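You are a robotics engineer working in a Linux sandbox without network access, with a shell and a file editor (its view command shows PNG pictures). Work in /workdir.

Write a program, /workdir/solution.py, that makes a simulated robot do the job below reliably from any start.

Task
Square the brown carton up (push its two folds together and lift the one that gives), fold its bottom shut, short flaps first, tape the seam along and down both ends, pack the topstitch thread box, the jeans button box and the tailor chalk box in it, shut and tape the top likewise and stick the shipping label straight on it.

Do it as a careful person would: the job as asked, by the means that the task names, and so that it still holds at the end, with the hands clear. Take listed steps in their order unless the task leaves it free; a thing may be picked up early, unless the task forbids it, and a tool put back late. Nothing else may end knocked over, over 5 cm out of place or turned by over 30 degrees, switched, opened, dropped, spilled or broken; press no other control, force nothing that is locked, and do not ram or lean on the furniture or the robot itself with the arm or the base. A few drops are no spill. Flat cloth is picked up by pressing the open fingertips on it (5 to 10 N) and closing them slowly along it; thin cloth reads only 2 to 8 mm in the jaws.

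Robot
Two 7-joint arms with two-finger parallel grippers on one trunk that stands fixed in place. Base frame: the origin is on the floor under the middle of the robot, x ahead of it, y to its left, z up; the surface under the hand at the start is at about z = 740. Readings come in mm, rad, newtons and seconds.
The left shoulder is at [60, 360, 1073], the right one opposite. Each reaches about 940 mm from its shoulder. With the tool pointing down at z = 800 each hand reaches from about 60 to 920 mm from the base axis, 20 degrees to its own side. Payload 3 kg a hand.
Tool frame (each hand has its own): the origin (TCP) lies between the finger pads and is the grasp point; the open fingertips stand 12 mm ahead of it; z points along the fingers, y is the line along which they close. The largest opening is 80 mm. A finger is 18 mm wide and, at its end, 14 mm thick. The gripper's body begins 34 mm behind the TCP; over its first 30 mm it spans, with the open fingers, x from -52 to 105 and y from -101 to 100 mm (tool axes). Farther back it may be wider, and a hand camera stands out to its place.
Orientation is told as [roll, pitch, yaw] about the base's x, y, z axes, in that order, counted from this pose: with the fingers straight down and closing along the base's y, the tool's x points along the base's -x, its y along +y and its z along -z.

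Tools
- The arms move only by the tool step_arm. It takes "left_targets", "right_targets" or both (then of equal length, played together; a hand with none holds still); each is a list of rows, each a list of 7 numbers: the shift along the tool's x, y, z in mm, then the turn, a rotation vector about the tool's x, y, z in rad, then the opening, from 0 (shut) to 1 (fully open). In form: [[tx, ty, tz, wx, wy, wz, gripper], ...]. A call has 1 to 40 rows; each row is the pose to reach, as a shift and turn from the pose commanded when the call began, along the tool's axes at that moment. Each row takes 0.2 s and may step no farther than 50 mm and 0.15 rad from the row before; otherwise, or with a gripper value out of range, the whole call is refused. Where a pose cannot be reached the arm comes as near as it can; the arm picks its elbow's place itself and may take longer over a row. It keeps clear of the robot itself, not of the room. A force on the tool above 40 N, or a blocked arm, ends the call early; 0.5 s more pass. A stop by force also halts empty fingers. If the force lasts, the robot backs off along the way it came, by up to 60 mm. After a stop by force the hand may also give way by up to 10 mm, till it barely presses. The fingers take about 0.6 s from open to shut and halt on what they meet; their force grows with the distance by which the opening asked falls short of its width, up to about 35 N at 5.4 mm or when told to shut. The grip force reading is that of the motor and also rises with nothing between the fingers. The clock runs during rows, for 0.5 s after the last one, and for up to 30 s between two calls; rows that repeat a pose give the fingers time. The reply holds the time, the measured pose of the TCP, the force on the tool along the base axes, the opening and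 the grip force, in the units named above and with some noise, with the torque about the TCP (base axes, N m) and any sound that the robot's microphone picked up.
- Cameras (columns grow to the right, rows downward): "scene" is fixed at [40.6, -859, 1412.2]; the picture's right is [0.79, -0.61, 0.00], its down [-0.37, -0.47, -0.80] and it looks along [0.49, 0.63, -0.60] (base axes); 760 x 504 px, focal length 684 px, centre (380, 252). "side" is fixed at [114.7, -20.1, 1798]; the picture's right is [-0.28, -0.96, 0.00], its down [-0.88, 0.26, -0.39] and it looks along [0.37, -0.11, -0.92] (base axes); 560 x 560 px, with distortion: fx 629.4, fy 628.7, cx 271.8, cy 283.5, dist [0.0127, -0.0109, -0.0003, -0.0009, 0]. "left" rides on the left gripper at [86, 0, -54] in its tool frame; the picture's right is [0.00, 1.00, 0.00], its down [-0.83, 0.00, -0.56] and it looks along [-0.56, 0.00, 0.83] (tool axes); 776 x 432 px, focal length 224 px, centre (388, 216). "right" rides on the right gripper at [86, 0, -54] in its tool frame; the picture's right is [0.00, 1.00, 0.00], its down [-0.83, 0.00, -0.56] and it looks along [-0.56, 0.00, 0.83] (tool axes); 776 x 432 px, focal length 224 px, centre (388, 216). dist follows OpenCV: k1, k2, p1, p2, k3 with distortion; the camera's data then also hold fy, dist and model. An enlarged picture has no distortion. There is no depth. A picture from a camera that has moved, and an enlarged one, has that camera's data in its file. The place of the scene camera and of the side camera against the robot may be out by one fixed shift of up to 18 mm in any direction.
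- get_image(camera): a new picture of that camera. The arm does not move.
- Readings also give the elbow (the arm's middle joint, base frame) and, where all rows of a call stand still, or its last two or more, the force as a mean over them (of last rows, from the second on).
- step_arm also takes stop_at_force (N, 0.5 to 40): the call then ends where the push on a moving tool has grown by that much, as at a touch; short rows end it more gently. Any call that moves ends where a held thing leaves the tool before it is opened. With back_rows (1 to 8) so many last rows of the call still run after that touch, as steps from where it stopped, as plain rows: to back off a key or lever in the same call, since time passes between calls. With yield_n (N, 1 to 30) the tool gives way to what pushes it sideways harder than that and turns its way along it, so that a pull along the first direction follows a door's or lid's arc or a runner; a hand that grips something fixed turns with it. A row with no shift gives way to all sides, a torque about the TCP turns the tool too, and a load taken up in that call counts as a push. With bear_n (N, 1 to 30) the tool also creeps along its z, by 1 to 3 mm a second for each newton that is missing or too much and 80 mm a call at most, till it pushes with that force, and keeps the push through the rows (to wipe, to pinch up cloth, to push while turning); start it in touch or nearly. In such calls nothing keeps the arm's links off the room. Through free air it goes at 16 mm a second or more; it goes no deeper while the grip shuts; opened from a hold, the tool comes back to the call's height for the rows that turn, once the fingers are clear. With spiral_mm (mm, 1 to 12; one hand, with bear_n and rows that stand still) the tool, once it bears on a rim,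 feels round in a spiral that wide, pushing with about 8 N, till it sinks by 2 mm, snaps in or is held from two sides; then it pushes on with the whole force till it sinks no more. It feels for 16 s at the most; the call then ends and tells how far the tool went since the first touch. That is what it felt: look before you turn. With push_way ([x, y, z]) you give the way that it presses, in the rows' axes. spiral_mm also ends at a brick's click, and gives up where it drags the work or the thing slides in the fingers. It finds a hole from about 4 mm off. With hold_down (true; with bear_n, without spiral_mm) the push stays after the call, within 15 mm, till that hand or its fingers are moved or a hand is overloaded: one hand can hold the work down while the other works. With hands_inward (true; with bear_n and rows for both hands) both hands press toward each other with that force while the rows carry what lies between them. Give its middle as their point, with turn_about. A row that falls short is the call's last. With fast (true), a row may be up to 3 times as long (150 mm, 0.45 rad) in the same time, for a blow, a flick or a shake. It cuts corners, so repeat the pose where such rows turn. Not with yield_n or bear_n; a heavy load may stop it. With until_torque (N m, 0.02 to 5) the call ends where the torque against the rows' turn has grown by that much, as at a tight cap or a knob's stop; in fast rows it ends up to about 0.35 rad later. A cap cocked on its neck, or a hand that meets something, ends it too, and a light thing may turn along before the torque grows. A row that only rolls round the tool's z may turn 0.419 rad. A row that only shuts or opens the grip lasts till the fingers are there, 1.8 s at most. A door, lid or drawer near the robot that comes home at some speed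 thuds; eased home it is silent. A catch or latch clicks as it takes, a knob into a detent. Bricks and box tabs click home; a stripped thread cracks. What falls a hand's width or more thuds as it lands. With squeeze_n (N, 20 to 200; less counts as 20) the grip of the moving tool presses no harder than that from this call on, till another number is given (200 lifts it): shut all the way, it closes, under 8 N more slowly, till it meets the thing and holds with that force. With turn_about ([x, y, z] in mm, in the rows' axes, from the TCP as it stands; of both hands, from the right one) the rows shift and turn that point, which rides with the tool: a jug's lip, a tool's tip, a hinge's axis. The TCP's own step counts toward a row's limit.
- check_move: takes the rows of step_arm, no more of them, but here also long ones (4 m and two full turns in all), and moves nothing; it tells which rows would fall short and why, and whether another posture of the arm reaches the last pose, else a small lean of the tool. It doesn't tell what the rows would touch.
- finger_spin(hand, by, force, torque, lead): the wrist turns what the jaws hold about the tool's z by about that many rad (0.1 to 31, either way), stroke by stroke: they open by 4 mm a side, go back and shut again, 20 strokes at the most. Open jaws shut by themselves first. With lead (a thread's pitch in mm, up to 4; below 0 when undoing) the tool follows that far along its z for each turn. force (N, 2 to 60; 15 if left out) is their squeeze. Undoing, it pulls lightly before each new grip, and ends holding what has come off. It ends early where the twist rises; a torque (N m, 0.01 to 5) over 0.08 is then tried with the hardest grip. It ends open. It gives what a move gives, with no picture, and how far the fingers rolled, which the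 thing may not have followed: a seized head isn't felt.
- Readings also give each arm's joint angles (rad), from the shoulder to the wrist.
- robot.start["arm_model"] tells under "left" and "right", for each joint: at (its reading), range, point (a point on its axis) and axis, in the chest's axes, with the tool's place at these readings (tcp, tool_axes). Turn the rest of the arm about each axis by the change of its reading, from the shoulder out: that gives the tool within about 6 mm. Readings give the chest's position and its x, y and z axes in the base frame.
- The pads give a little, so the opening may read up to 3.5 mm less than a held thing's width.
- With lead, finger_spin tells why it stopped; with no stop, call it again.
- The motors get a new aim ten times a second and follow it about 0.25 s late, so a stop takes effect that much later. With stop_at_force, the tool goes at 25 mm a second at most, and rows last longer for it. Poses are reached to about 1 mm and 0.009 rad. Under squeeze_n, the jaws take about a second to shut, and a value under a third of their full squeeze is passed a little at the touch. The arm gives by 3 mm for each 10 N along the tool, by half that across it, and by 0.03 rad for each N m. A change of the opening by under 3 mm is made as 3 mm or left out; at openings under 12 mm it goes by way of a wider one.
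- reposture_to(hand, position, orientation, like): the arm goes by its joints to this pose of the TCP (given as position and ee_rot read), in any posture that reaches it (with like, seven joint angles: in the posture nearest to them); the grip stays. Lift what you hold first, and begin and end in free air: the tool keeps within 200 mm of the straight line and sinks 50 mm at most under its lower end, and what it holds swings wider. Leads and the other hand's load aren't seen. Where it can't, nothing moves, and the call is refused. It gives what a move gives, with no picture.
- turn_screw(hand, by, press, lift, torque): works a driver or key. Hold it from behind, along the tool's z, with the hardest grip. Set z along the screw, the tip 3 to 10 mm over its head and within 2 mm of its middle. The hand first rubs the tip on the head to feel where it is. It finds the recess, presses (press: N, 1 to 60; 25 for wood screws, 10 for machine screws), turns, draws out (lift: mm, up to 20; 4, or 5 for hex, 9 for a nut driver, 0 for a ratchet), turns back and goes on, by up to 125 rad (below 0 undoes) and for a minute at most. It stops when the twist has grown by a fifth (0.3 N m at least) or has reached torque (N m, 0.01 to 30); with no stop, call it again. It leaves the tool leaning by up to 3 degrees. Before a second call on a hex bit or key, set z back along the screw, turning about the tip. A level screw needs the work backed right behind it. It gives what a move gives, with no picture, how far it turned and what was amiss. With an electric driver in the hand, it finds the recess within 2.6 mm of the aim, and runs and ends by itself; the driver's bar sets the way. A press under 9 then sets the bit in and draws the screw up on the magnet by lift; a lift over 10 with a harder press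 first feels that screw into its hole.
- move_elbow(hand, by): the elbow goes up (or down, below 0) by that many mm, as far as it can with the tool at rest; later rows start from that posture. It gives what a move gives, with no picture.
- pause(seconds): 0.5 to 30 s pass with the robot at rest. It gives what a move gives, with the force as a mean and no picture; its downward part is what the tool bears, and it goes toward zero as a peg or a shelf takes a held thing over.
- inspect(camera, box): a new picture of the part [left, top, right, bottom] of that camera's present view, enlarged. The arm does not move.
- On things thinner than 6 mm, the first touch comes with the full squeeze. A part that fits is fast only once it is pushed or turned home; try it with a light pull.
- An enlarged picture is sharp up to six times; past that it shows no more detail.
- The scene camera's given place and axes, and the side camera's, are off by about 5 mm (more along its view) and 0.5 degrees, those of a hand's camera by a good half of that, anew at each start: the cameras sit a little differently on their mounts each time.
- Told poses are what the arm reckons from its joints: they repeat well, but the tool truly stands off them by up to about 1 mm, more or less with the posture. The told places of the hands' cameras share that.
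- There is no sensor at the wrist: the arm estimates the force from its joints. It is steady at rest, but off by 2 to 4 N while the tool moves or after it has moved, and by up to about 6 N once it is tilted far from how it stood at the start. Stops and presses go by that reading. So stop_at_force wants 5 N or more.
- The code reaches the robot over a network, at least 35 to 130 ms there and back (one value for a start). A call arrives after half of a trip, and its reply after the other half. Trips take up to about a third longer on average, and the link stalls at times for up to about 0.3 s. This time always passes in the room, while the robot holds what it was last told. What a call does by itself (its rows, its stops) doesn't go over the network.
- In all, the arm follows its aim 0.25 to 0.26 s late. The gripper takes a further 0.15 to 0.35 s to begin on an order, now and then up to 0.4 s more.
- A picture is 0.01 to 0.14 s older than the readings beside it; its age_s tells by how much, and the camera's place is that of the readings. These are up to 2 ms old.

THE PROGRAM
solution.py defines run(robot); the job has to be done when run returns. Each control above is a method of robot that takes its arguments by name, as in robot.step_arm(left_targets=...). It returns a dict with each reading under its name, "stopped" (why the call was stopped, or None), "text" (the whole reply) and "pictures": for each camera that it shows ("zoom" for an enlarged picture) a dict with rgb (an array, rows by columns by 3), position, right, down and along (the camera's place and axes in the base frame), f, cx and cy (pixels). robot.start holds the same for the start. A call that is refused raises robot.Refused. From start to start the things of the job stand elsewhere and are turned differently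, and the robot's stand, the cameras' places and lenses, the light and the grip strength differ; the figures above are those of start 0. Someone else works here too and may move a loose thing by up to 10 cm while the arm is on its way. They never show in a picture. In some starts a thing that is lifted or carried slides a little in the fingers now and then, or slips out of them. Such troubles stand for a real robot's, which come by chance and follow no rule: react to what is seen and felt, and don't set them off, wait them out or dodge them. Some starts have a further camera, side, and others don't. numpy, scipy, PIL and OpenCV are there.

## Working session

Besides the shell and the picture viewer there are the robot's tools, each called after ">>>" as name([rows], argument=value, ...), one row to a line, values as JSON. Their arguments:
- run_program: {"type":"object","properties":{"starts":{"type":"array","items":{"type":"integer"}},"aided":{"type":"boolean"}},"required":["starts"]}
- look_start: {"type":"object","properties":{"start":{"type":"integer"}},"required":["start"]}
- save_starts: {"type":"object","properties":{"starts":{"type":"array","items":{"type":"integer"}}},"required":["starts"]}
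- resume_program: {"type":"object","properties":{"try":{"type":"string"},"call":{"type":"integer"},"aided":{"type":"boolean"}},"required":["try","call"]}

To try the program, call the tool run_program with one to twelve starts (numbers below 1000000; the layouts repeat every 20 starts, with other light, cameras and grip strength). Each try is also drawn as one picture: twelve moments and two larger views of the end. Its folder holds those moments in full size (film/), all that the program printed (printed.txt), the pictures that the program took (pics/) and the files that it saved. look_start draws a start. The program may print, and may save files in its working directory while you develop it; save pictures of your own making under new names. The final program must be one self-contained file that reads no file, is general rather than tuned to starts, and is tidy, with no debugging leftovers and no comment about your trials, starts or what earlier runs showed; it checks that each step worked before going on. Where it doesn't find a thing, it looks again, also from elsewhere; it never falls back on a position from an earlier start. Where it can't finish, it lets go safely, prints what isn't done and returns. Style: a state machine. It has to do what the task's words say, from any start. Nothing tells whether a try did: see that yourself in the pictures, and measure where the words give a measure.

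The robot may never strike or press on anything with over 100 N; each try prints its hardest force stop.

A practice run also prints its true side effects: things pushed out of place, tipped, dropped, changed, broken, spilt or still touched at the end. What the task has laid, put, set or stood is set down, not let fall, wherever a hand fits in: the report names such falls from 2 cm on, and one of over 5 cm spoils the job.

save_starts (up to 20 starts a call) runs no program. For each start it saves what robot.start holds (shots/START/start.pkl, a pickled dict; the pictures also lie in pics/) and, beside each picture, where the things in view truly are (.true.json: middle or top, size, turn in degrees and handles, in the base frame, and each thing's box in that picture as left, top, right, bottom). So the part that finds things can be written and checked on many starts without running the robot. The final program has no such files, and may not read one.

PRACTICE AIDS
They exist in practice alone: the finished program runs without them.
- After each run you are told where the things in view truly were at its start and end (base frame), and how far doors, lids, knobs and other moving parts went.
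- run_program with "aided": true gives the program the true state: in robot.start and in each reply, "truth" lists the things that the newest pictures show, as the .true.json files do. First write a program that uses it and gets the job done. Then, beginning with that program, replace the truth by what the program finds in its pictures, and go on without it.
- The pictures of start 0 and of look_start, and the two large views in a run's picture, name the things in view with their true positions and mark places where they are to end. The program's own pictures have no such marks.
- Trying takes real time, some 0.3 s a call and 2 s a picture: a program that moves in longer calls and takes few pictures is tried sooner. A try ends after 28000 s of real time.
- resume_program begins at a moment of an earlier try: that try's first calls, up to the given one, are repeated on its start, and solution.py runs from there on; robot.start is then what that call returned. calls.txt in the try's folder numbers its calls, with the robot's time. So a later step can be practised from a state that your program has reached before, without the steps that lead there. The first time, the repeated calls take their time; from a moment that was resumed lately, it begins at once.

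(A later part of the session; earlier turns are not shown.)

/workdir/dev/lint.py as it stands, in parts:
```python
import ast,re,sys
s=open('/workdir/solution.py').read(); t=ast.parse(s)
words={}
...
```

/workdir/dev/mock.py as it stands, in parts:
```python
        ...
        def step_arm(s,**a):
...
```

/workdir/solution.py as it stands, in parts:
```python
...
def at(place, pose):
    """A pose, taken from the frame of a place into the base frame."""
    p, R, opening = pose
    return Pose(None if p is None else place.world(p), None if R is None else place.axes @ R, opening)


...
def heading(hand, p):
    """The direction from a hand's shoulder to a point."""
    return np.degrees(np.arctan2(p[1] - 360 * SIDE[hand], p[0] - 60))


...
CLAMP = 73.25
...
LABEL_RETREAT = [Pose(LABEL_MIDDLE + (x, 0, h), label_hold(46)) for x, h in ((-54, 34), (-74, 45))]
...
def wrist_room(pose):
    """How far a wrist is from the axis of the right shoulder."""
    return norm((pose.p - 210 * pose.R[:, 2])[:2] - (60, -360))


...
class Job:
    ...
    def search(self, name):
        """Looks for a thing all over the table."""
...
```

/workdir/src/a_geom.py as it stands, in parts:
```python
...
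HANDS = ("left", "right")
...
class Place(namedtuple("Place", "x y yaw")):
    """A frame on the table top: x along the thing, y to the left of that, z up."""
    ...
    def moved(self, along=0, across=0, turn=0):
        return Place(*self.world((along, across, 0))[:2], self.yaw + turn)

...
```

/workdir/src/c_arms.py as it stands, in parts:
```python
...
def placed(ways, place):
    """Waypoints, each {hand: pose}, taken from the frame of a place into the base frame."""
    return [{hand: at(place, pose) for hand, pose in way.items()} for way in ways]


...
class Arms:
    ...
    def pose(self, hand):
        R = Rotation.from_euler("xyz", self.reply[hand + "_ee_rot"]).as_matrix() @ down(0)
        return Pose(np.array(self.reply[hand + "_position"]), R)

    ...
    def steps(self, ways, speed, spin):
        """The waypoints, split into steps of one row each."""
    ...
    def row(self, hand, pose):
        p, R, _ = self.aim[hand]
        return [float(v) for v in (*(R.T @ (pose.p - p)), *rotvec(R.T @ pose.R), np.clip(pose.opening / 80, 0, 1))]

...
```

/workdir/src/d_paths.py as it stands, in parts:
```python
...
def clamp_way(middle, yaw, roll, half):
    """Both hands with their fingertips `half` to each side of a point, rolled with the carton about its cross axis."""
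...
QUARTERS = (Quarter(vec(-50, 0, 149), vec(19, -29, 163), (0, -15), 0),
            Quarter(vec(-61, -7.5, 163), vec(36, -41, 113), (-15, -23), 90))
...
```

View /workdir/runs/092_start92/film.png

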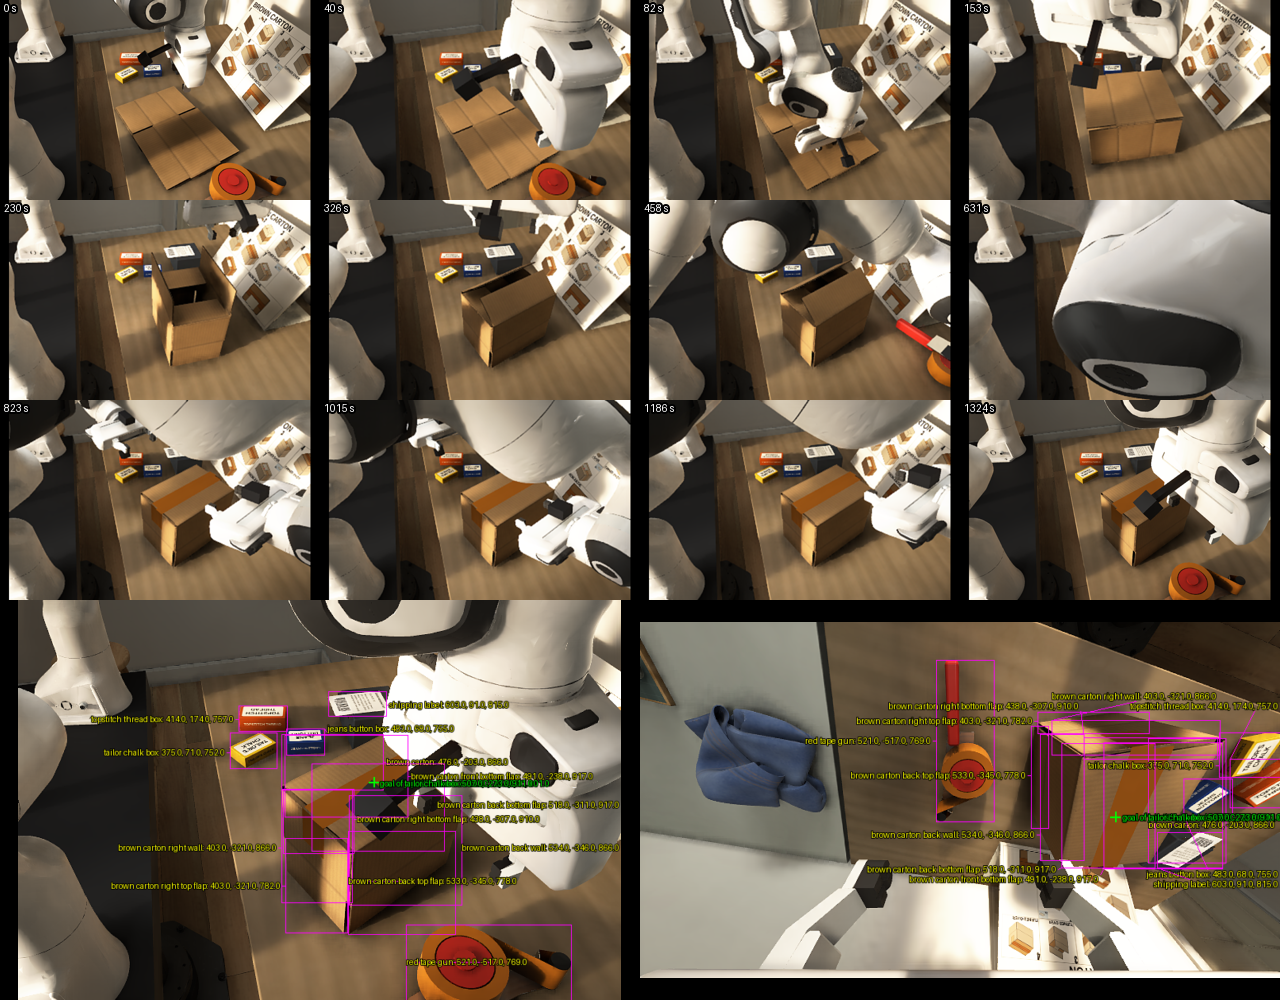

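```bash
cd /workdir; awk '$2>640 && $2<860 {printf "%s:%s:%s ", $1,$2,substr($4,1,4)}' runs/092_start92/calls.txt; echo; grep -n "CLAMP\|QUARTERS\|ALONG" src/d_paths.py; sed -n '/^def clamp_way/,/^def good_grip/p' src/d_paths.py; sed -n '/^def wrist_room/,$p' src/d_paths.py; cat src/z_dev.py
```

```text
293:646.2:repo 294:646.3:insp 295:651.5:step 296:653.6:step 297:653.7:insp 298:655.9:step 299:658.4:step 300:659.8:step 301:661.0:paus 302:662.2:step 303:667.9:step 304:669.3:repo 305:670.9:step 306:674.9:step 307:676.0:paus 308:677.8:step 309:679.0:paus 310:681.7:step 311:685.1:step 312:686.5:step 313:690.8:step 314:699.4:step 315:700.3:step 316:703.1:step 317:705.1:step 318:713.7:step 319:715.9:step 320:717.0:paus 321:719.4:step 322:724.5:step 323:727.5:step 324:732.9:step 325:733.9:step 326:735.4:step 327:736.8:step 328:737.9:paus 329:741.0:step 330:742.8:step 331:743.9:step 332:745.8:repo 333:747.8:step 334:749.3:repo 335:749.3:insp 336:749.4:insp 337:752.4:repo 338:753.6:repo 339:753.6:insp 340:756.3:repo 341:756.4:insp 342:758.8:repo 343:761.5:repo 344:761.6:insp 345:761.6:insp 346:767.8:repo 347:770.4:repo 348:771.6:step 349:772.8:paus 350:773.7:step 351:774.9:paus 352:776.6:step 353:777.6:step 354:778.7:paus 355:780.3:step 356:781.9:step 357:786.5:repo 358:789.1:repo 359:789.2:insp 360:789.3:insp 361:794.7:repo 362:797.2:repo 363:798.4:step 364:799.6:paus 365:800.5:step 366:801.7:paus 367:803.2:step 368:804.2:step 369:805.4:paus 370:806.9:step 371:808.1:step 372:812.4:repo 373:815.0:repo 374:815.1:insp 375:815.2:insp 376:820.6:repo 377:823.2:repo 378:824.4:step 379:825.5:paus 380:826.5:step 381:827.7:paus 382:829.2:step 383:830.2:step 384:831.3:paus 385:832.9:step 386:834.8:step 387:839.3:repo 388:841.9:repo 389:841.9:insp 390:842.0:insp 391:848.1:repo 392:850.7:repo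 393:851.9:step 394:853.1:paus 395:854.0:step 396:855.2:paus 397:856.7:step 398:857.7:step 399:858.9:paus 
7:ACROSS, ALONG = -90, 18                 # the seam's yaw for the short flaps; for the long flaps and the tape
179:CLAMP = 73.25
180:CLAMP_POSTURES = {"left": (1.0, 0.5, -0.1, 2.1, 2.66, 0.8, -2.85), "right": (-0.2, 0.46, 0, 2.2, 0.8, 1.3, -2.7)}
182:QUARTERS = (Quarter(vec(-50, 0, 149), vec(19, -29, 163), (0, -15), 0),
192:        ways.append(clamp_way(middle, np.interp(part, (0, 1), quarter.yaws), quarter.roll + 90 * part, CLAMP))
302:        ways = [clamp_way(q.start, q.yaws[0], q.roll, 100) for q in QUARTERS] + quarter_turn(QUARTERS[0])[1:4]
303:        ways += [clamp_way(q.end, q.yaws[1], q.roll + 90, 100) for q in QUARTERS]
324:        clamp = placed([clamp_way(QUARTERS[0].start, 0, 0, CLAMP)], place)[0]["left"]
def clamp_way(middle, yaw, roll, half):
    """Both hands with their fingertips `half` to each side of a point, rolled with the carton about its cross axis."""
    way = {}
    for hand in HANDS:
        out = SIDE[hand] * (rot(Z, yaw) @ Y)
        R = rot(out, SIDE[hand] * roll) @ frame(-out, np.cross(out, Z)) @ rot(Y, 12 * cos(roll))
        way[hand] = Pose(middle + out * (half + 9 * abs(R[:, 0] @ out)) - 12 * R[:, 2], R, 80)
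    return way


CLAMP = 73.25
CLAMP_POSTURES = {"left": (1.0, 0.5, -0.1, 2.1, 2.66, 0.8, -2.85), "right": (-0.2, 0.46, 0, 2.2, 0.8, 1.3, -2.7)}
Quarter = namedtuple("Quarter", "start end yaws roll")
QUARTERS = (Quarter(vec(-50, 0, 149), vec(19, -29, 163), (0, -15), 0),
            Quarter(vec(-61, -7.5, 163), vec(36, -41, 113), (-15, -23), 90))


def quarter_turn(quarter):
    """Lifts the clamped carton a little and rolls it forward onto its next side."""
    ways = []
    for part in np.linspace(0, 1, 7):
        middle = quarter.start + part * (quarter.end - quarter.start)
        middle[2] = 14 + quarter.start[2] * cos(90 * part) + quarter.end[2] * sin(90 * part)
        ways.append(clamp_way(middle, np.interp(part, (0, 1), quarter.yaws), quarter.roll + 90 * part, CLAMP))
    return ways


def good_grip(name, offset=0, turn=0):
def wrist_room(pose):
    """How far a wrist is from the axis of the right shoulder."""
    return norm((pose.p - 210 * pose.R[:, 2])[:2] - (60, -360))


def suits_arms(place, stance):
    """Whether the arms reach a carton here, the left wrist has room at it, and the gun passes the shoulder."""
    ways = placed([gun_way(stance, stop) for stop in TAPE_APPROACH] + only("left", flap_press(stance, 110)), place)
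    gun = gun_frame(stance, *TAPE_NEAR_END[0])
    if stance == BOTTOM_UP:
        clamp = placed([clamp_way(QUARTERS[0].start, 0, 0, CLAMP)], place)[0]["left"]
        wrist_is_free = heading("left", clamp.p - 210 * clamp.R[:, 2]) > place.yaw - 72
    else:
        wrist_is_free = wrist_room(at(place, LABEL_RETREAT[-1])) > 212
    return (min(reach_left(hand, pose) for way in ways for hand, pose in way.items()) > 18 and wrist_is_free
            and wrist_room(placed([gun_way(stance, TAPE_NEAR_END[0])], place)[0]["right"]) > 275
            and norm(place.world(gun.p + gun.R @ HANDLE_END)[:2] - (90, -325)) > 90)


def roomiest(places, points, blocks, cost):
    """The place with enough room about the points, or the most, at the least cost; and the room there."""
    rooms = [min(clearance(place.world(points), blocks), 22) for place in places]
    best = int(np.argmax([room - cost(place) for room, place in zip(rooms, places)]))
    return places[best], rooms[best]


# ================================================================ dev wrapper
import pickle, time, traceback, re
LAST = {}; INHAND = {}; REPL = []
np.set_printoptions(precision=1, suppress=True, linewidth=170)
class TRD(dict):
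    def __missing__(self, k):
        if self: raise KeyError(k)
        return {"now": None}
TR = TRD(); LOG = []; NCALL = [0]
def r1(v): return np.round(np.array(v, float), 1).tolist()
_call = Arms.call
def call(self, control, **a):
    NCALL[0] += 1
    r = _call(self, control, **a)
    REPL.append(dict(n=NCALL[0], control=control, state=JOB and JOB[0].state, **{k: v for k, v in r.items() if k not in ("pictures", "truth")}))
    if "truth" in r:
        self.truth = {t["name"].replace("brown carton ", ""): t for t in r["truth"]}
        for n, t in self.truth.items():
            if "centre" not in t: continue
            mine = JOB and (any(l.name.split()[-1] in n for l in JOB[0].held.values()) or n == "brown carton" or "inside" in n or any(g in n for g in JOB[0].packed))
            if "moves" not in t and not mine and not (n == "red tape gun" and "gun" in JOB[0].astray) and not (n == "shipping label" and JOB[0].state == "label") and n in LAST and norm(np.subtract(t["centre"], LAST[n])) > 6: print("   [%d] MOVED" % NCALL[0], n, LAST[n], t["centre"], t.get("yaw"), t.get("tilt"))
            LAST[n] = t["centre"]
        for l in (JOB[0].held.values() if JOB else ()):
            for n in list(LAST):
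                if l.name.split()[-1] in n and (l.name not in GOODS or l.name == n): del LAST[n]
        TR.update(self.truth)
        for h in HANDS:
            l = JOB and JOB[0].held.get(h); n = l and {"gun": "red tape gun", "carton": "brown carton"}.get(l.name, l.name)
            if not l: INHAND.pop(h, None)
            elif n in self.truth and h + "_position" in r and n != "brown carton" and h + "_position" in r:
                p, R, _ = self.pose(h); t = self.truth[n]; q = (np.array([t["centre"]] + t.get("handles", [])[:1]) - p) @ R
                first, last = INHAND.setdefault(h, [q, q])
                if q.shape == first.shape and norm(q - last).max() > 5: INHAND[h][1] = q; l.name not in JOB[0].astray and self.width(h) > 5 and print("   [%d] SLID" % NCALL[0], l.name, np.rint(q - first).astype(int).tolist(), "w", r1(self.width(h)))
    ex = [l[:110].replace("; the commanded pose is now the measured one", "") for l in r["text"].split("\n") if l and not l.startswith(("left_", "right_", "chest", "clock", "stops so", "hardest press", "left joints", "right joints")) and "as much as was asked" not in l]
    if ex and control in ("step_arm", "reposture_to", "pause"):
        if all(re.fullmatch(r"heard: (rip|snap|, )*", l) for l in ex): print(" <%s>" % "".join(w[0] for w in re.findall("rip|snap", ex[0])), end="")
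        else: print("   [%d]" % NCALL[0], ex)
    if control == "step_arm" and ex and ("reach" in r["text"] or r["stopped"]) and "as much" not in r["text"]:
        print("      ", *[np.rint([*r[h + "_position"], *r[h + "_ft_force"]]).astype(int).tolist() for h in HANDS])
    return r
Arms.call = call
_view = Cameras.view
def view(self, hand, points=None):
    v = _view(self, hand, points)
    LOG.append(dict(n=NCALL[0], hand=hand, state=JOB[0].state, cam={k: x for k, x in v.picture.items() if k != "rgb"}, png=cv2.imencode(".png", v.picture["rgb"])[1],
                    opening=self.arms.width(hand), mount=self.mounts[hand], truth=dict(TR), seen=list(getattr(self.arms, "truth", {})), stance=tuple(JOB[0].stance),
                    guess=JOB[0].carton_place and tuple(JOB[0].carton_place), things={k: tuple(p) for k, p in JOB[0].things.items()}, table=JOB[0].table and tuple(JOB[0].table)))
    return v
Cameras.view = view
JOB = []
class Stop(Exception): pass
def true_things(T):
    P = lambda n, dy=0: Place(*T[n]["centre"][:2], T[n]["yaw"] + dy) if n in T else None
    return dict(gun=P("red tape gun"), label=P("shipping label", 90), flat=P("brown carton"), **{n: P(n) for n in GOODS})
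def true_carton(T, stance, guess):
    e = "bottom" if stance[0] > 100 else "top"
    F = {n: T[f"{n} {e} flap"] for n in ("front", "back", "left", "right")}; P = {n: np.array(f["pivot"], float) for n, f in F.items()}
    c = (P["front"] + P["back"]) / 2; d = P["right"] - P["left"]; place = Place(c[0], c[1], np.degrees(np.arctan2(d[1], d[0]))).facing(-36)
    L = {n: place.local(p) for n, p in P.items()}
    s = sorted(("left", "right"), key=lambda n: L[n][0]); l = sorted(("front", "back"), key=lambda n: L[n][1])
    return Carton(place, (L[l[1]][0] - L[l[0]][0]) / 154, [F[n]["now"] for n in s], [F[n]["now"] for n in l], 1), L[l[0]][2]
def diff(a, b, per=360): return r1([a.x - b.x, a.y - b.y, wrap(a.yaw - b.yaw, per)]) if a and b else None
class Dev(Job):
    state = ""
    def note(self, *w):
        t = " ".join(str(np.rint(x).astype(int).tolist()).replace(" ", "") if isinstance(x, (np.ndarray, float)) else str(x) for x in w)
        NOTES.append("[%d] %s" % (NCALL[0], t))
        if VERBOSE or w[0] in SHOW and (w[0] != "gun" or "gun" in self.astray): print("  ", t)
    def roller(self, place):
        p, R, _ = self.arms.pose("right")
        return place.local(p + R @ GUN_GRIP.R.T @ (ROLLER - GUN_GRIP.p))
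    def flaps(self):
        e = "bottom" if self.stance[0] > 100 else "top"
        return [TR.get(f"{n} {e} flap", {}).get("now") for n in ("left", "right", "front", "back")], TR.get("right wall", {}).get("now")
    def see_lying(self):
        f = Job.see_lying(self); t = true_things(TR)["flat"] if TR else None
        e = diff(f.place, t) + [r1(f.angle - TR.get("right wall", {"now": 2})["now"])] if t else [0]
        print(" lying", np.rint([*f.place, f.angle]).astype(int).tolist(), *(["s%.2f" % f.score, "err", e] if max(map(abs, e)) > 2.5 or f.score < 0.62 else []), end=" "); return f
    def see_carton(self):
        f = Job.see_carton(self)
        try: t, h = true_carton(TR, self.stance, self.carton_place); e = diff(f.place, t.place, 180) + [float(max(abs(np.r_[f.short, f.long] - np.r_[t.short, t.long])[2 * (min(t.long) > 35):]))]
        except KeyError: e = [0]
        if VERBOSE or max(map(abs, e[:3])) > 2.5 or e[-1] > 6 or f.score < 0.58: print("   carton", r1(f.place), np.rint([f.skew, *f.short, *f.long]).astype(int).tolist(), "s%.2f" % f.score, "err", r1(e))
        return f
    def close_look(self, name, *a):
        p = Job.close_look(self, name, *a); e = diff(p.place, true_things(TR)[name], 180 if name in GOODS else 360) or [0]
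        if VERBOSE or max(map(abs, e)) > 3: print("   close", name, r1(p.place), p.extras, "err", e)
        return p
    def take(self, hand, name, *a, **k):
        Job.take(self, hand, name, *a, **k)
        if name == "gun" and not self.gun_home: print(" grip", r1(self.arms.reply["right_gripper_force"]), end=" ")
    def choose_work_place(self):
        Job.choose_work_place(self); print("   work place", r1(self.work_place))
    def drag_flat(self, a, b):
        print("   drag to", r1(b)); Job.drag_flat(self, a, b)
def wrap_state(name):
    def f(self):
        print("[%d]%s" % (NCALL[0], "" if name == self.state else " " + name), end=""); self.state = name
        SNAP[NCALL[0]] = (name, {k: v for k, v in self.__dict__.items() if k not in ("arms", "cameras", "last_look", "survey", "views")}, self.cameras.mounts, dict(self.arms.aim))
        SNAP[NCALL[0]] = plain(SNAP[NCALL[0]])
        if name in STOP: raise Stop()
        try: nxt = getattr(Job, name)(self)
        except Setback:
            FAILS.append(name)
            Image.fromarray(self.arms.call("get_image", camera="scene")["pictures"]["scene"]["rgb"]).save("fail%d.png" % len(FAILS))
            if len(FAILS) > MAXFAIL: traceback.print_exc(limit=-3); raise Stop()
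            raise
        if name == "survey":
            print("   table", r1(self.table), "leaflet", self.things.get("leaflet") and r1(self.things["leaflet"]), )
            print("   err", np.abs([diff(self.things[n], p, 180 if n in GOODS else 360) or [0] * 3 for n, p in true_things(TR).items()]).max(0))
        return nxt
    setattr(Dev, name, f)
def plain(x):
    if isinstance(x, Place): return "Place(%r,%r,%r)" % tuple(map(float, x))
    if isinstance(x, Stance): return "Stance(%r,%r)" % tuple(x)
    if isinstance(x, Load): return "Load(%s,%s,%s)" % tuple(map(plain, x))
    if isinstance(x, Pose): return "Pose(%s,%s,%s)" % tuple(map(plain, x))
    if isinstance(x, np.ndarray): return "np.array(%r)" % x.tolist()
    if isinstance(x, set): return "set(%r)" % list(x)
    if isinstance(x, dict): return "{%s}" % ",".join("%r:%s" % (k, plain(v)) for k, v in x.items())
    if isinstance(x, (list, tuple)): return ("[%s]" if isinstance(x, list) else "(%s,)") % ",".join(map(plain, x))
    return repr(x.item() if isinstance(x, np.generic) else x)
from PIL import Image
SNAP = {}; FAILS = []; NOTES = []; SHOW = ("tape", "label", "gun", "slide")
for _n in STATES: wrap_state(_n)
def run(robot):
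    if RESUME: robot.start["pictures"] = {h: robot.get_image(camera=h)["pictures"][h] for h in HANDS}
    job = Dev(robot); JOB.append(job)
    if RESUME:
        _, NCALL[0], (name, d, job.cameras.mounts, aim), ASTRAY = min(RESUME, key=lambda r: abs(r[0] - robot.start["clock"]))
        job.__dict__.update(d); job.strips = d.get("strips", int(d.get("tape_laid", 0))); job.survey = lambda: name; NCALL[0] += 2; job.astray |= set(ASTRAY)
        for h in HANDS: job.arms.aim[h] = job.arms.aim[h]._replace(opening=aim[h].opening)
    try: experiment(job) if 'experiment' in globals() else job.run()
    except Stop: print("stopped")
    except Exception: traceback.print_exc(limit=-4, file=__import__("sys").stdout)
    print("END t=%.0f calls=%d fails=%s" % (job.arms.reply["clock"], NCALL[0], FAILS))
    open("notes.txt", "w").write("\n".join(NOTES) + "\n"); pickle.dump(LOG, open("views.pkl", "wb")); pickle.dump(SNAP, open("snap.pkl", "wb")); pickle.dump(REPL, open("replies.pkl", "wb"))
```

```bash
cd /workdir; cat > dev/x22.py <<'E'

def experiment(job):
    a=job.arms; r=a.reply
    def show():
        for h in HANDS: print(h, r1(a.reply[h+"_position"]), np.round(a.reply[h+"_joint angles"],2).tolist(), r1(a.reply[h+"_elbow"]))
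    show(); print({h:[j["range"] for j in r["arm_model"][h]["joints"]] if "joints" in r["arm_model"][h] else None for h in HANDS} if "arm_model" in r else "")
    pl,pr=a.pose("left").p,a.pose("right").p; d=pl-pr; yaw=np.degrees(np.arctan2(d[1],d[0]))-90
    m=(pl+pr)/2; w=clamp_way(QUARTERS[0].start + 130 * Z, 0, 0, 140); off=(w["left"].p+w["right"].p)/2
    place=Place(m[0],m[1],yaw).moved(-off[0]); print("place",r1(place))
    q=QUARTERS[0]
    ways=placed([clamp_way(q.start,0,0,97)],place); steps=list(a.steps(ways,110,35))
    rows={h+"_targets":[a.row(h,s[h]) for s in steps] for h in HANDS}
    print(a.robot.check_move(**rows)["text"][:900])
    t=a.robot.step_arm(**rows); a.reply=t; print("\n".join(l for l in t["text"].split("\n") if not l.startswith(("left_","right_","chest")))[:900]); show()
E
dev/build exp=x22
```

```text
(no output)
```

>>> resume_program(try="092_start92", call=347, aided=true)

```text
start 92: the program crashed; ended at 770 s after 0 calls; force stops 1, the hardest at 40 N; side effects: none; picture: runs/093_start92/film.png
truly, at the start (base frame, mm): brown carton middle [450.0, -178.0, 742.0], turned -75.0 degrees; topstitch thread box middle [414.0, 174.0, 757.0], turned 166.0 degrees; brown carton inside top [407.0, -189.0, 818.0], turned -75.0 degrees; jeans button box middle [483.0, 68.0, 755.0], turned 170.0 degrees; tailor chalk box middle [375.0, 71.0, 752.0], turned -152.0 degrees; shipping label middle [603.0, 91.0, 815.0], turned -94.0 degrees; brown carton back wall middle [489.0, -322.0, 751.0], turned to 178.0 degrees (shut 90.0, open 0.0); brown carton right wall middle [498.0, -357.0, 744.0], turned to 2.0 degrees (shut 90.0, open 0.0); brown carton back bottom flap middle [403.0, -345.0, 751.0], turned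 to 0.0 degrees (shut 90.0, open 0.0); brown carton back top flap middle [574.0, -300.0, 751.0], turned to 0.0 degrees (shut 90.0, open 0.0); brown carton right bottom flap middle [415.0, -378.0, 744.0], turned to -0.0 degrees (shut 90.0, open 0.0); brown carton right top flap middle [580.0, -335.0, 744.0], turned to -0.0 degrees (shut 90.0, open 0.0); label feeder middle [629.0, 89.0, 777.0], turned -94.0 degrees; brown carton left wall middle [441.0, -144.0, 748.0], turned to 2.0 degrees (shut 90.0, open 0.0); brown carton front bottom flap middle [364.0, -200.0, 742.0], turned to 0.0 degrees (shut 90.0, open 0.0); brown carton front top flap middle [536.0, -155.0, 742.0], turned to 0.0 degrees (shut 90.0, open 0.0)
truly, at the end (base frame, mm): brown carton middle [476.0, -203.0, 866.0], turned -155.0 degrees; topstitch thread box middle [414.0, 174.0, 757.0], turned 166.0 degrees; brown carton inside top [507.0, -273.0, 911.0], turned -155.0 degrees; jeans button box middle [483.0, 68.0, 755.0], turned 170.0 degrees; tailor chalk box middle [375.0, 71.0, 752.0], turned -152.0 degrees; shipping label middle [603.0, 91.0, 815.0], turned -94.0 degrees; brown carton back bottom flap middle [518.0, -311.0, 917.0], turned to 90.4 degrees (shut 90.0, open 0.0); brown carton front bottom flap middle [491.0, -238.0, 917.0], turned to 90.4 degrees (shut 90.0, open 0.0); brown carton back wall middle [534.0, -346.0, 866.0], turned to 92.6 degrees (shut 90.0, open 0.0); brown carton right bottom flap middle [438.0, -307.0, 910.0], turned to 95.3 degrees (shut 90.0, open 0.0); brown carton left bottom flap middle [571.0, -242.0, 910.0], turned to 95.2 degrees (shut 90.0, open 0.0); brown carton right wall middle [403.0, -321.0, 866.0], turned to 87.4 degrees (shut 90.0, open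 0.0); brown carton back top flap middle [533.0, -345.0, 778.0], turned to 1.3 degrees (shut 90.0, open 0.0); brown carton front top flap middle [476.0, -204.0, 778.0], turned to 0.8 degrees (shut 90.0, open 0.0); brown carton left wall middle [606.0, -228.0, 866.0], turned to 87.4 degrees (shut 90.0, open 0.0); brown carton right top flap middle [403.0, -321.0, 782.0], turned to 0.0 degrees (shut 90.0, open 0.0)
truly, parts that move: brown carton back wall turns from 90 (shut) to 0 (open) degrees: 178 at the start, 45 to 178 on the way, 92.6 at the end; brown carton right wall turns from 90 (shut) to 0 (open) degrees: 2 at the start, 2 to 135 on the way, 87.4 at the end; brown carton back bottom flap turns from 90 (shut) to 0 (open) degrees: 0 at the start, -2 to 90.5 on the way, 90.4 at the end; brown carton back top flap turns from 90 (shut) to 0 (open) degrees: 0 at the start, 0 to 1.3 on the way, 1.3 at the end; brown carton right bottom flap turns from 90 (shut) to 0 (open) degrees: -0 at the start, -0 to 161.8 on the way, 95.3 at the end; brown carton right top flap turns from 90 (shut) to 0 (open) degrees: -0 at the start, -0 to -0 on the way, 0 at the end; brown carton left wall turns from 90 (shut) to 0 (open) degrees: 2 at the start, 2 to 135 on the way, 87.4 at the end; brown carton front bottom flap turns from 90 (shut) to 0 (open) degrees: 0 at the start, 0 to 90.4 on the way, 90.4 at the end
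Traceback (most recent call last):
  File "solution.py", line 2321, in run
    job = Dev(robot); JOB.append(job)
  File "solution.py", line 1254, in __init__
    self.cameras = Cameras(self.arms)
                   ~~~~~~~^^^^^^^^^^^
  File "solution.py", line 879, in __init__
    self.first = {hand: (arms.robot.start["pictures"][hand], arms.pose(hand)) for hand in HANDS}
                         ~~~~~~~~~~~~~~~~~~~~~~~~~~~~^^^^^^
KeyError: 'left'
```

```bash
cd /workdir; sed -i 's/^    if RESUME: robot.start\["pictures"\]/    if RESUME or "left" not in robot.start["pictures"]: robot.start["pictures"]/' src/z_dev.py; dev/build exp=x22; python3 - <<'E'
import pickle
s=pickle.load(open('/workdir/shots/0/start.pkl','rb')); m=s['arm_model']
print(m['left'].keys()); 
for h in ('left','right'):
    print([np for np in [ (j['range']) for j in m[h]['joints']]] if 'joints' in m[h] else m[h])
import glob,numpy as np
for f in sorted(glob.glob('/workdir/runs/0[89]*_start*/replies.pkl')):
    R=pickle.load(open(f,'rb')); T=[r for r in R if r['state']=='turn_over' and r['control']=='reposture_to']
    if len(T)>=4:
        S=[r for r in R if r['state']=='turn_over' and r['control']=='step_arm' and r['n']>T[-1]['n']]
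        if S: print(f[14:26],np.rint(T[-1]['left_position']),np.round(T[-1]['left_joint angles'],2),np.round(T[-1]['right_joint angles'],2), np.round(S[0]['left_joint angles'],2))
E
```

```text
dict_keys(['at', 'range', 'point', 'axis', 'slides', 'tcp', 'tool_axes'])
{'at': [0.31119, 0.22183, 0.08709, 1.86576, -0.02234, 1.054, 0.40858], 'range': [[-2.86234, 2.86234], [-1.72788, 1.72788], [-2.86234, 2.86234], [0.10472, 3.03687], [-2.86234, 2.86234], [-0.57596, 3.12414], [-3.64774, 2.07694]], 'point': [[60.0, 360.0, 0.0], [60.0, 360.0, 0.0], [126.2, 338.7, 308.3], [200.3, 307.3, 290.2], [545.1, 160.7, 172.4], [545.1, 160.7, 172.4], [626.0, 125.8, 65.5]], 'axis': [[0.0, 0.0, -1.0], [0.3061, 0.952, 0.0], [-0.2095, 0.0674, -0.9755], [0.3858, 0.9224, -0.0192], [-0.7987, 0.3443, 0.4934], [0.396, 0.9183, 0.0002], [-0.0007, 0.0001, 1.0]], 'slides': [False, False, False, False, False, False, False], 'tcp': [626.1, 125.8, -34.5], 'tool_axes': [[-1.0, -0.0014, -0.0007], [-0.0014, 1.0, -0.0001], [0.0007, -0.0001, -1.0]]}
{'at': [0.15376, -0.30526, 0.13823, 2.50717, 0.05131, 0.93742, 0.25499], 'range': [[-2.86234, 2.86234], [-1.72788, 1.72788], [-2.86234, 2.86234], [0.10472, 3.03687], [-2.86234, 2.86234], [-0.57596, 3.12414], [-3.64774, 2.07694]], 'point': [[60.0, -360.0, 0.0], [60.0, -360.0, 0.0], [-33.8, -374.5, 301.4], [41.4, -351.4, 326.0], [387.1, -256.8, 165.1], [387.1, -256.8, 165.1], [472.2, -234.6, 58.1]], 'axis': [[0.0, 0.0, 1.0], [-0.1532, 0.9882, 0.0], [-0.2969, -0.046, 0.9538], [-0.2815, 0.9587, -0.0414], [0.78, 0.2035, -0.5918], [-0.2525, 0.9676, 0.0], [0.0001, 0.0, -1.0]], 'slides': [False, False, False, False, False, False, False], 'tcp': [472.3, -234.6, -41.9], 'tool_axes': [[-1.0, -0.0002, -0.0001], [-0.0002, 1.0, 0.0], [0.0001, 0.0, -1.0]]}
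080_start59/ [ 403. -129. 1022.] [ 0.8   0.06  0.08  2.38  2.5   0.74 -2.74] [-0.57  0.29  0.02  2.07  0.81  1.92 -2.6 ] [ 0.72  0.45  0.17  2.22  2.62  0.91 -2.97]
080_start60/ [ 389. -163. 1022.] [ 0.99  0.1  -0.02  2.31  2.73  0.68 -2.87] [-0.66  0.39  0.12  1.92  0.71  2.   -2.59] [ 1.06  0.48 -0.08  2.16  2.83  0.88 -2.95]
080_start61/ [ 393. -138. 1021.] [ 0.85  0.06  0.08  2.37  2.67  0.69 -2.84] [-0.62  0.36  0.11  1.97  0.76  1.96 -2.58] [ 0.87  0.45  0.07  2.22  2.78  0.9  -3.  ]
080_start62/ [ 398. -161. 1022.] [ 0.96  0.11 -0.01  2.3   2.69  0.67 -2.83] [-0.66  0.4   0.13  1.91  0.73  1.99 -2.57] [ 1.04  0.48 -0.08  2.15  2.8   0.89 -2.93]
080_start64/ [ 401. -141. 1022.] [ 1.01  0.08 -0.09  2.35  2.65  0.7  -2.81] [-0.62  0.37  0.12  1.95  0.75  1.96 -2.57] [ 1.    0.46 -0.08  2.2   2.76  0.92 -2.93]
080_start67/ [ 401. -127. 1021.] [ 0.83  0.05  0.05  2.39  2.49  0.76 -2.73] [-0.56  0.27  0.02  2.1   0.81  1.91 -2.6 ] [ 0.84  0.44  0.05  2.23  2.61  0.94 -2.93]
080_start68/ [ 393. -142. 1021.] [ 1.03  0.07 -0.09  2.36  2.68  0.69 -2.83] [-0.63  0.36  0.11  1.97  0.75  1.96 -2.58] [ 1.02  0.45 -0.08  2.21  2.78  0.92 -2.95]
080_start69/ [ 397. -141. 1021.] [ 1.02  0.07 -0.09  2.36  2.66  0.7  -2.82] [-0.63  0.36  0.12  1.96  0.75  1.96 -2.57] [ 1.01  0.45 -0.08  2.21  2.77  0.92 -2.93]
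080_start74/ [ 447. -131. 1022.] [ 0.94  0.13 -0.1   2.28  2.53  0.72 -2.73] [-0.68  0.48  0.24  1.81  0.78  1.93 -2.47] [ 0.96  0.5  -0.11  2.13  2.66  0.91 -2.86]
080_start75/ [ 395. -140. 1022.] [ 1.03  0.06 -0.1   2.37  2.68  0.7  -2.83] [-0.63  0.36  0.12  1.96  0.75  1.96 -2.57] [ 1.02  0.45 -0.09  2.22  2.78  0.92 -2.94]
080_start77/ [ 398. -143. 1021.] [ 1.02  0.08 -0.1   2.35  2.66  0.7  -2.82] [-0.63  0.37  0.12  1.96  0.75  1.96 -2.57] [ 1.02  0.46 -0.08  2.2   2.77  0.91 -2.93]
091_start79/ [ 406. -153. 1021.] [ 0.96  0.11 -0.03  2.31  2.68  0.68 -2.83] [-0.66  0.42  0.16  1.89  0.74  1.98 -2.55] [ 1.02  0.48 -0.09  2.16  2.78  0.9  -2.93]
091_start80/ [ 386. -162. 1021.] [ 1.02  0.1  -0.04  2.32  2.75  0.67 -2.87] [-0.66  0.38  0.12  1.93  0.71  2.   -2.59] [ 1.07  0.48 -0.09  2.17  2.83  0.89 -2.95]
091_start81/ [ 407. -152. 1022.] [ 0.96  0.11 -0.04  2.31  2.67  0.69 -2.82] [-0.66  0.41  0.16  1.89  0.74  1.97 -2.55] [ 1.02  0.48 -0.09  2.16  2.79  0.89 -2.93]
091_start82/ [ 407. -152. 1022.] [ 0.98  0.11 -0.05  2.31  2.67  0.68 -2.82] [-0.67  0.41  0.16  1.9   0.74  1.97 -2.55] [ 1.02  0.48 -0.09  2.16  2.77  0.9  -2.92]
091_start83/ [ 414. -112. 1022.] [ 0.84  0.04  0.01  2.4   2.56  0.74 -2.78] [-0.59  0.36  0.13  1.97  0.8   1.92 -2.54] [ 0.94  0.43 -0.07  2.26  2.69  0.95 -2.92]
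091_start84/ [ 406. -152. 1021.] [ 0.99  0.11 -0.06  2.31  2.64  0.69 -2.8 ] [-0.65  0.39  0.12  1.92  0.75  1.97 -2.56] [ 0.99  0.48 -0.06  2.16  2.75  0.89 -2.93]
091_start85/ [ 406. -150. 1022.] [ 0.98  0.1  -0.05  2.31  2.69  0.68 -2.83] [-0.66  0.42  0.16  1.89  0.74  1.97 -2.55] [ 1.02  0.48 -0.08  2.17  2.79  0.9  -2.93]
091_start86/ [ 405. -151. 1022.] [ 0.97  0.1  -0.04  2.31  2.66  0.68 -2.81] [-0.65  0.4   0.13  1.91  0.74  1.98 -2.56] [ 1.02  0.48 -0.09  2.16  2.77  0.9  -2.93]
091_start87/ [ 407. -153. 1022.] [ 0.96  0.11 -0.04  2.31  2.67  0.68 -2.82] [-0.66  0.41  0.15  1.89  0.74  1.98 -2.56] [ 1.02  0.48 -0.08  2.16  2.78  0.89 -2.93]
```

>>> resume_program(try="092_start92", call=347, aided=true)

```text
start 92: the program ran to its end; ended at 773 s after 4 calls; force stops 0; side effects: none; picture: runs/094_start92/film.png
truly, at the start (base frame, mm): brown carton middle [450.0, -178.0, 742.0], turned -75.0 degrees; topstitch thread box middle [414.0, 174.0, 757.0], turned 166.0 degrees; brown carton inside top [407.0, -189.0, 818.0], turned -75.0 degrees; jeans button box middle [483.0, 68.0, 755.0], turned 170.0 degrees; tailor chalk box middle [375.0, 71.0, 752.0], turned -152.0 degrees; shipping label middle [603.0, 91.0, 815.0], turned -94.0 degrees; brown carton back wall middle [489.0, -322.0, 751.0], turned to 178.0 degrees (shut 90.0, open 0.0); brown carton right wall middle [498.0, -357.0, 744.0], turned to 2.0 degrees (shut 90.0, open 0.0); brown carton back bottom flap middle [403.0, -345.0, 751.0], turned to 0.0 degrees (shut 90.0, open 0.0); brown carton back top flap middle [574.0, -300.0, 751.0], turned to 0.0 degrees (shut 90.0, open 0.0); brown carton right bottom flap middle [415.0, -378.0, 744.0], turned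 to -0.0 degrees (shut 90.0, open 0.0); brown carton right top flap middle [580.0, -335.0, 744.0], turned to -0.0 degrees (shut 90.0, open 0.0); label feeder middle [629.0, 89.0, 777.0], turned -94.0 degrees; brown carton left wall middle [441.0, -144.0, 748.0], turned to 2.0 degrees (shut 90.0, open 0.0); brown carton front bottom flap middle [364.0, -200.0, 742.0], turned to 0.0 degrees (shut 90.0, open 0.0); brown carton front top flap middle [536.0, -155.0, 742.0], turned to 0.0 degrees (shut 90.0, open 0.0)
truly, at the end (base frame, mm): brown carton middle [476.0, -203.0, 866.0], turned -155.0 degrees; topstitch thread box middle [414.0, 174.0, 757.0], turned 166.0 degrees; brown carton inside top [507.0, -273.0, 911.0], turned -155.0 degrees; jeans button box middle [483.0, 68.0, 755.0], turned 170.0 degrees; tailor chalk box middle [375.0, 71.0, 752.0], turned -152.0 degrees; shipping label middle [603.0, 91.0, 815.0], turned -94.0 degrees; brown carton back bottom flap middle [518.0, -311.0, 917.0], turned to 90.4 degrees (shut 90.0, open 0.0); brown carton back wall middle [534.0, -346.0, 866.0], turned to 92.6 degrees (shut 90.0, open 0.0); brown carton front bottom flap middle [491.0, -238.0, 917.0], turned to 90.4 degrees (shut 90.0, open 0.0); brown carton right bottom flap middle [438.0, -307.0, 910.0], turned to 95.3 degrees (shut 90.0, open 0.0); brown carton right wall middle [403.0, -321.0, 866.0], turned to 87.4 degrees (shut 90.0, open 0.0); brown carton left bottom flap middle [571.0, -242.0, 910.0], turned to 95.2 degrees (shut 90.0, open 0.0); brown carton back top flap middle [533.0, -345.0, 778.0], turned to 1.3 degrees (shut 90.0, open 0.0); brown carton front top flap middle [476.0, -204.0, 778.0], turned to 0.8 degrees (shut 90.0, open 0.0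); brown carton left wall middle [606.0, -228.0, 866.0], turned to 87.4 degrees (shut 90.0, open 0.0); brown carton right top flap middle [403.0, -321.0, 782.0], turned to 0.0 degrees (shut 90.0, open 0.0)
truly, parts that move: brown carton back wall turns from 90 (shut) to 0 (open) degrees: 178 at the start, 92.6 to 178 on the way, 92.6 at the end; brown carton right wall turns from 90 (shut) to 0 (open) degrees: 2 at the start, 2 to 87.4 on the way, 87.4 at the end; brown carton back bottom flap turns from 90 (shut) to 0 (open) degrees: 0 at the start, 0 to 90.4 on the way, 90.4 at the end; brown carton back top flap turns from 90 (shut) to 0 (open) degrees: 0 at the start, 0 to 1.3 on the way, 1.3 at the end; brown carton right bottom flap turns from 90 (shut) to 0 (open) degrees: -0 at the start, -0 to 95.3 on the way, 95.3 at the end; brown carton right top flap turns from 90 (shut) to 0 (open) degrees: -0 at the start, -0 to -0 on the way, 0 at the end; brown carton left wall turns from 90 (shut) to 0 (open) degrees: 2 at the start, 2 to 87.4 on the way, 87.4 at the end; brown carton front bottom flap turns from 90 (shut) to 0 (open) degrees: 0 at the start, 0 to 90.4 on the way, 90.4 at the end
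left [394.3, -156.9, 1021.7] [1.95, 0.17, -0.97, 2.33, 2.86, 0.68, -2.81] [87.1, 244.1, 1377.0]
right [524.6, -434.6, 1021.5] [-0.7, 0.48, 0.25, 1.79, 0.68, 2.0, -2.52] [239.8, -485.0, 1316.1]
{'left': None, 'right': None}
place [504.7, -274.5, 25.1]
left hand would fall short: row 3, 4, 5, 6, 7 (row 3: joint 5 at its end (1 is at the shoulder); short by 21.0 mm and 0.017 rad; no clear posture reaches the last pose from here; it does with the tool turned by [-0.017, 0.052, -0.262] rad about the base axes)
clock: 772.9
left hand out of reach, approached as far as the arm can: row 3 (row 3: joint 5 at its end (1 is at the shoulder); short by 21.0 mm and 0.017 rad)
left joints allow a turn about the tool's z of: [1.396, -4.887]
right joints allow a turn about the tool's z of: [4.887, -1.92]
stops so far: 1, the hardest at 40 N
left [400.2, -166.7, 986.0] [2.04, 0.39, -1.07, 2.31, 2.87, 0.8, -2.63] [52.8, 187.1, 1350.0]
right [516.8, -417.7, 966.1] [-0.68, 0.54, 0.25, 1.86, 0.65, 1.9, -2.59] [253.0, -488.0, 1303.1]
END t=773 calls=0 fails=[]
```

```bash
cd /workdir; dev/build; cat > /tmp/m.py <<'E'
import pickle,glob,re,numpy as np,runpy
G=runpy.run_path('/workdir/solution.py'); globals().update(G)
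def m(place):
    c=placed([clamp_way(QUARTERS[0].start,0,0,CLAMP)],place)[0]["left"]
    return heading("left",c.p-210*c.R[:,2])-place.yaw+72
print('92',m(Place(504.7,-274.5,25.1)))
for f in sorted(glob.glob('/workdir/runs/0[789]*_start*/snap.pkl')):
    S=pickle.load(open(f,'rb')); out=[]
    try: R=pickle.load(open(f.replace('snap','replies'),'rb'))
    except: continue
    for st in ('turn_over','label'):
        for k,s in S.items():
            if s.startswith("('%s'"%st):
                cp=eval(re.search(r"'carton_place':(Place\(.*?\))",s).group(1)); wp=eval(re.search(r"'work_place':(Place\(.*?\))",s).group(1))
                if st=='turn_over':
                    q=[r['left_joint angles'][4] for r in R if r['state']==st and 'left_position' in r]
                    out.append('T wp %s act %s m %.1f/%.1f q5 %.2f'%(np.rint(wp).astype(int),np.rint(cp).astype(int),m(wp),m(cp),max(q) if q else 0))
                else: out.append('L wp %s act %s w %.0f/%.0f'%(np.rint(wp).astype(int),np.rint(cp).astype(int),wrist_room(at(wp,LABEL_RETREAT[-1])),wrist_room(at(cp,LABEL_RETREAT[-1]))))
                break
    if out: print(f[14:25],*out)
E
python3 /tmp/m.py
```

```text
92 -7.939853436449312
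076_start14 T wp [ 540 -260   18] act [ 542 -261   19] m 7.7/5.9 q5 2.68 L wp [ 540 -270   18] act [ 544 -281   19] w 306/312
076_start18 T wp [ 480 -290   18] act [ 480 -290   19] m 0.1/-1.3 q5 2.81 L wp [ 470 -270   22] act [ 470 -275   23] w 242/244
076_start45 T wp [ 490 -270   18] act [ 495 -268   19] m 2.5/1.4 q5 2.76 L wp [ 490 -270   18] act [ 491 -273   18] w 256/257
076_start50 T wp [ 490 -270   18] act [ 496 -271   19] m 2.5/1.0 q5 2.77
076_start51 T wp [ 500 -240   18] act [ 503 -238   19] m 5.8/5.2 q5 2.70 L wp [ 490 -270   18] act [ 491 -276   19] w 256/259
076_start52 T wp [ 490 -270   18] act [ 494 -271   19] m 2.5/0.5 q5 2.78 L wp [ 490 -270   18] act [ 492 -274   20] w 256/260
076_start53 T wp [ 490 -270   18] act [ 493 -270   20] m 2.5/-0.2 q5 2.80 L wp [ 490 -270   18] act [ 491 -274   19] w 256/259
076_start56 T wp [ 490 -270   18] act [ 493 -271   19] m 2.5/1.1 q5 2.77 L wp [ 490 -270   18] act [ 491 -272   19] w 256/257
079_start55 T wp [ 490 -270   18] act [ 489 -268   18] m 2.5/2.2 q5 2.76 L wp [ 490 -270   18] act [ 492 -272   20] w 256/261
080_start59 T wp [ 490 -270   18] act [ 490 -265   15] m 2.5/8.1 q5 2.62
080_start60 T wp [ 480 -290   18] act [ 487 -291   20] m 0.1/-2.3 q5 2.83 L wp [ 490 -270   18] act [ 493 -275   19] w 256/260
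080_start61 T wp [ 490 -270   18] act [ 492 -267   20] m 2.5/0.4 q5 2.77 L wp [ 490 -270   18] act [ 493 -274   20] w 256/261
080_start62 T wp [ 490 -290   18] act [ 495 -289   19] m 1.0/-0.7 q5 2.80
080_start64 T wp [ 490 -270   18] act [ 498 -270   19] m 2.5/1.4 q5 2.76 L wp [ 490 -270   18] act [ 495 -275   18] w 256/262
080_start67 T wp [ 490 -270   18] act [ 488 -263   14] m 2.5/8.7 q5 2.62 L wp [ 490 -270   18] act [ 492 -273   19] w 256/259
080_start68 T wp [ 490 -270   18] act [ 491 -270   20] m 2.5/0.1 q5 2.79 L wp [ 490 -270   18] act [ 491 -274   19] w 256/258
080_start69 T wp [ 490 -270   18] act [ 495 -270   19] m 2.5/0.6 q5 2.77 L wp [ 490 -270   18] act [ 491 -272   19] w 256/259
080_start74 T wp [ 540 -260   18] act [ 545 -260   19] m 7.7/6.1 q5 2.66 L wp [ 540 -270   18] act [ 542 -277   19] w 306/309
080_start75 T wp [ 490 -270   18] act [ 493 -268   19] m 2.5/0.7 q5 2.78 L wp [ 490 -270   18] act [ 489 -273   19] w 256/256
080_start77 T wp [ 490 -270   18] act [ 496 -272   19] m 2.5/1.2 q5 2.77 L wp [ 490 -270   18] act [ 493 -272   18] w 256/259
085_start59 T wp [ 500 -280   18] act [ 500 -279   18] m 2.7/2.9 q5 0.00
087_start72 T wp [ 500 -280   18] act [ 500 -279   16] m 2.7/6.0 q5 0.00
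088_start62 T wp [ 500 -280   18] act [ 515 -277   20] m 2.7/1.4 q5 0.00
089_start72 T wp [ 500 -280   18] act [ 502 -280   17] m 2.7/5.0 q5 0.00
090_start70 T wp [ 500 -280   18] act [ 499 -273   14] m 2.7/9.8 q5 0.00
091_start79 T wp [ 500 -280   18] act [ 505 -280   20] m 2.7/0.1 q5 2.79 L wp [ 500 -280   18] act [ 502 -286   18] w 266/268
091_start80 T wp [ 480 -290   18] act [ 483 -291   20] m 0.1/-2.7 q5 2.83 L wp [ 500 -280   18] act [ 502 -286   20] w 266/270
091_start81 T wp [ 500 -280   18] act [ 506 -279   20] m 2.7/0.3 q5 2.79 L wp [ 500 -280   18] act [ 502 -283   19] w 266/269
091_start82 T wp [ 500 -280   18] act [ 505 -279   20] m 2.7/0.8 q5 2.77 L wp [ 500 -280   18] act [ 503 -286   13] w 266/263
091_start83 T wp [ 510 -240   18] act [ 512 -240   19] m 6.8/5.7 q5 2.69 L wp [ 500 -270   18] act [ 501 -272   20] w 266/269
091_start84 T wp [ 500 -280   18] act [ 503 -281   19] m 2.7/1.4 q5 2.75 L wp [ 500 -280   18] act [ 505 -290   18] w 266/271
091_start85 T wp [ 500 -280   18] act [ 506 -277   20] m 2.7/-0.2 q5 2.79 L wp [ 500 -280   18] act [ 500 -285   19] w 266/267
091_start86 T wp [ 500 -280   18] act [ 503 -280   19] m 2.7/0.9 q5 2.77 L wp [ 500 -280   18] act [ 505 -296   19] w 266/273
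091_start87 T wp [ 500 -280   18] act [ 506 -280   20] m 2.7/0.2 q5 2.78 L wp [ 500 -280   18] act [ 501 -281   18] w 266/267
```

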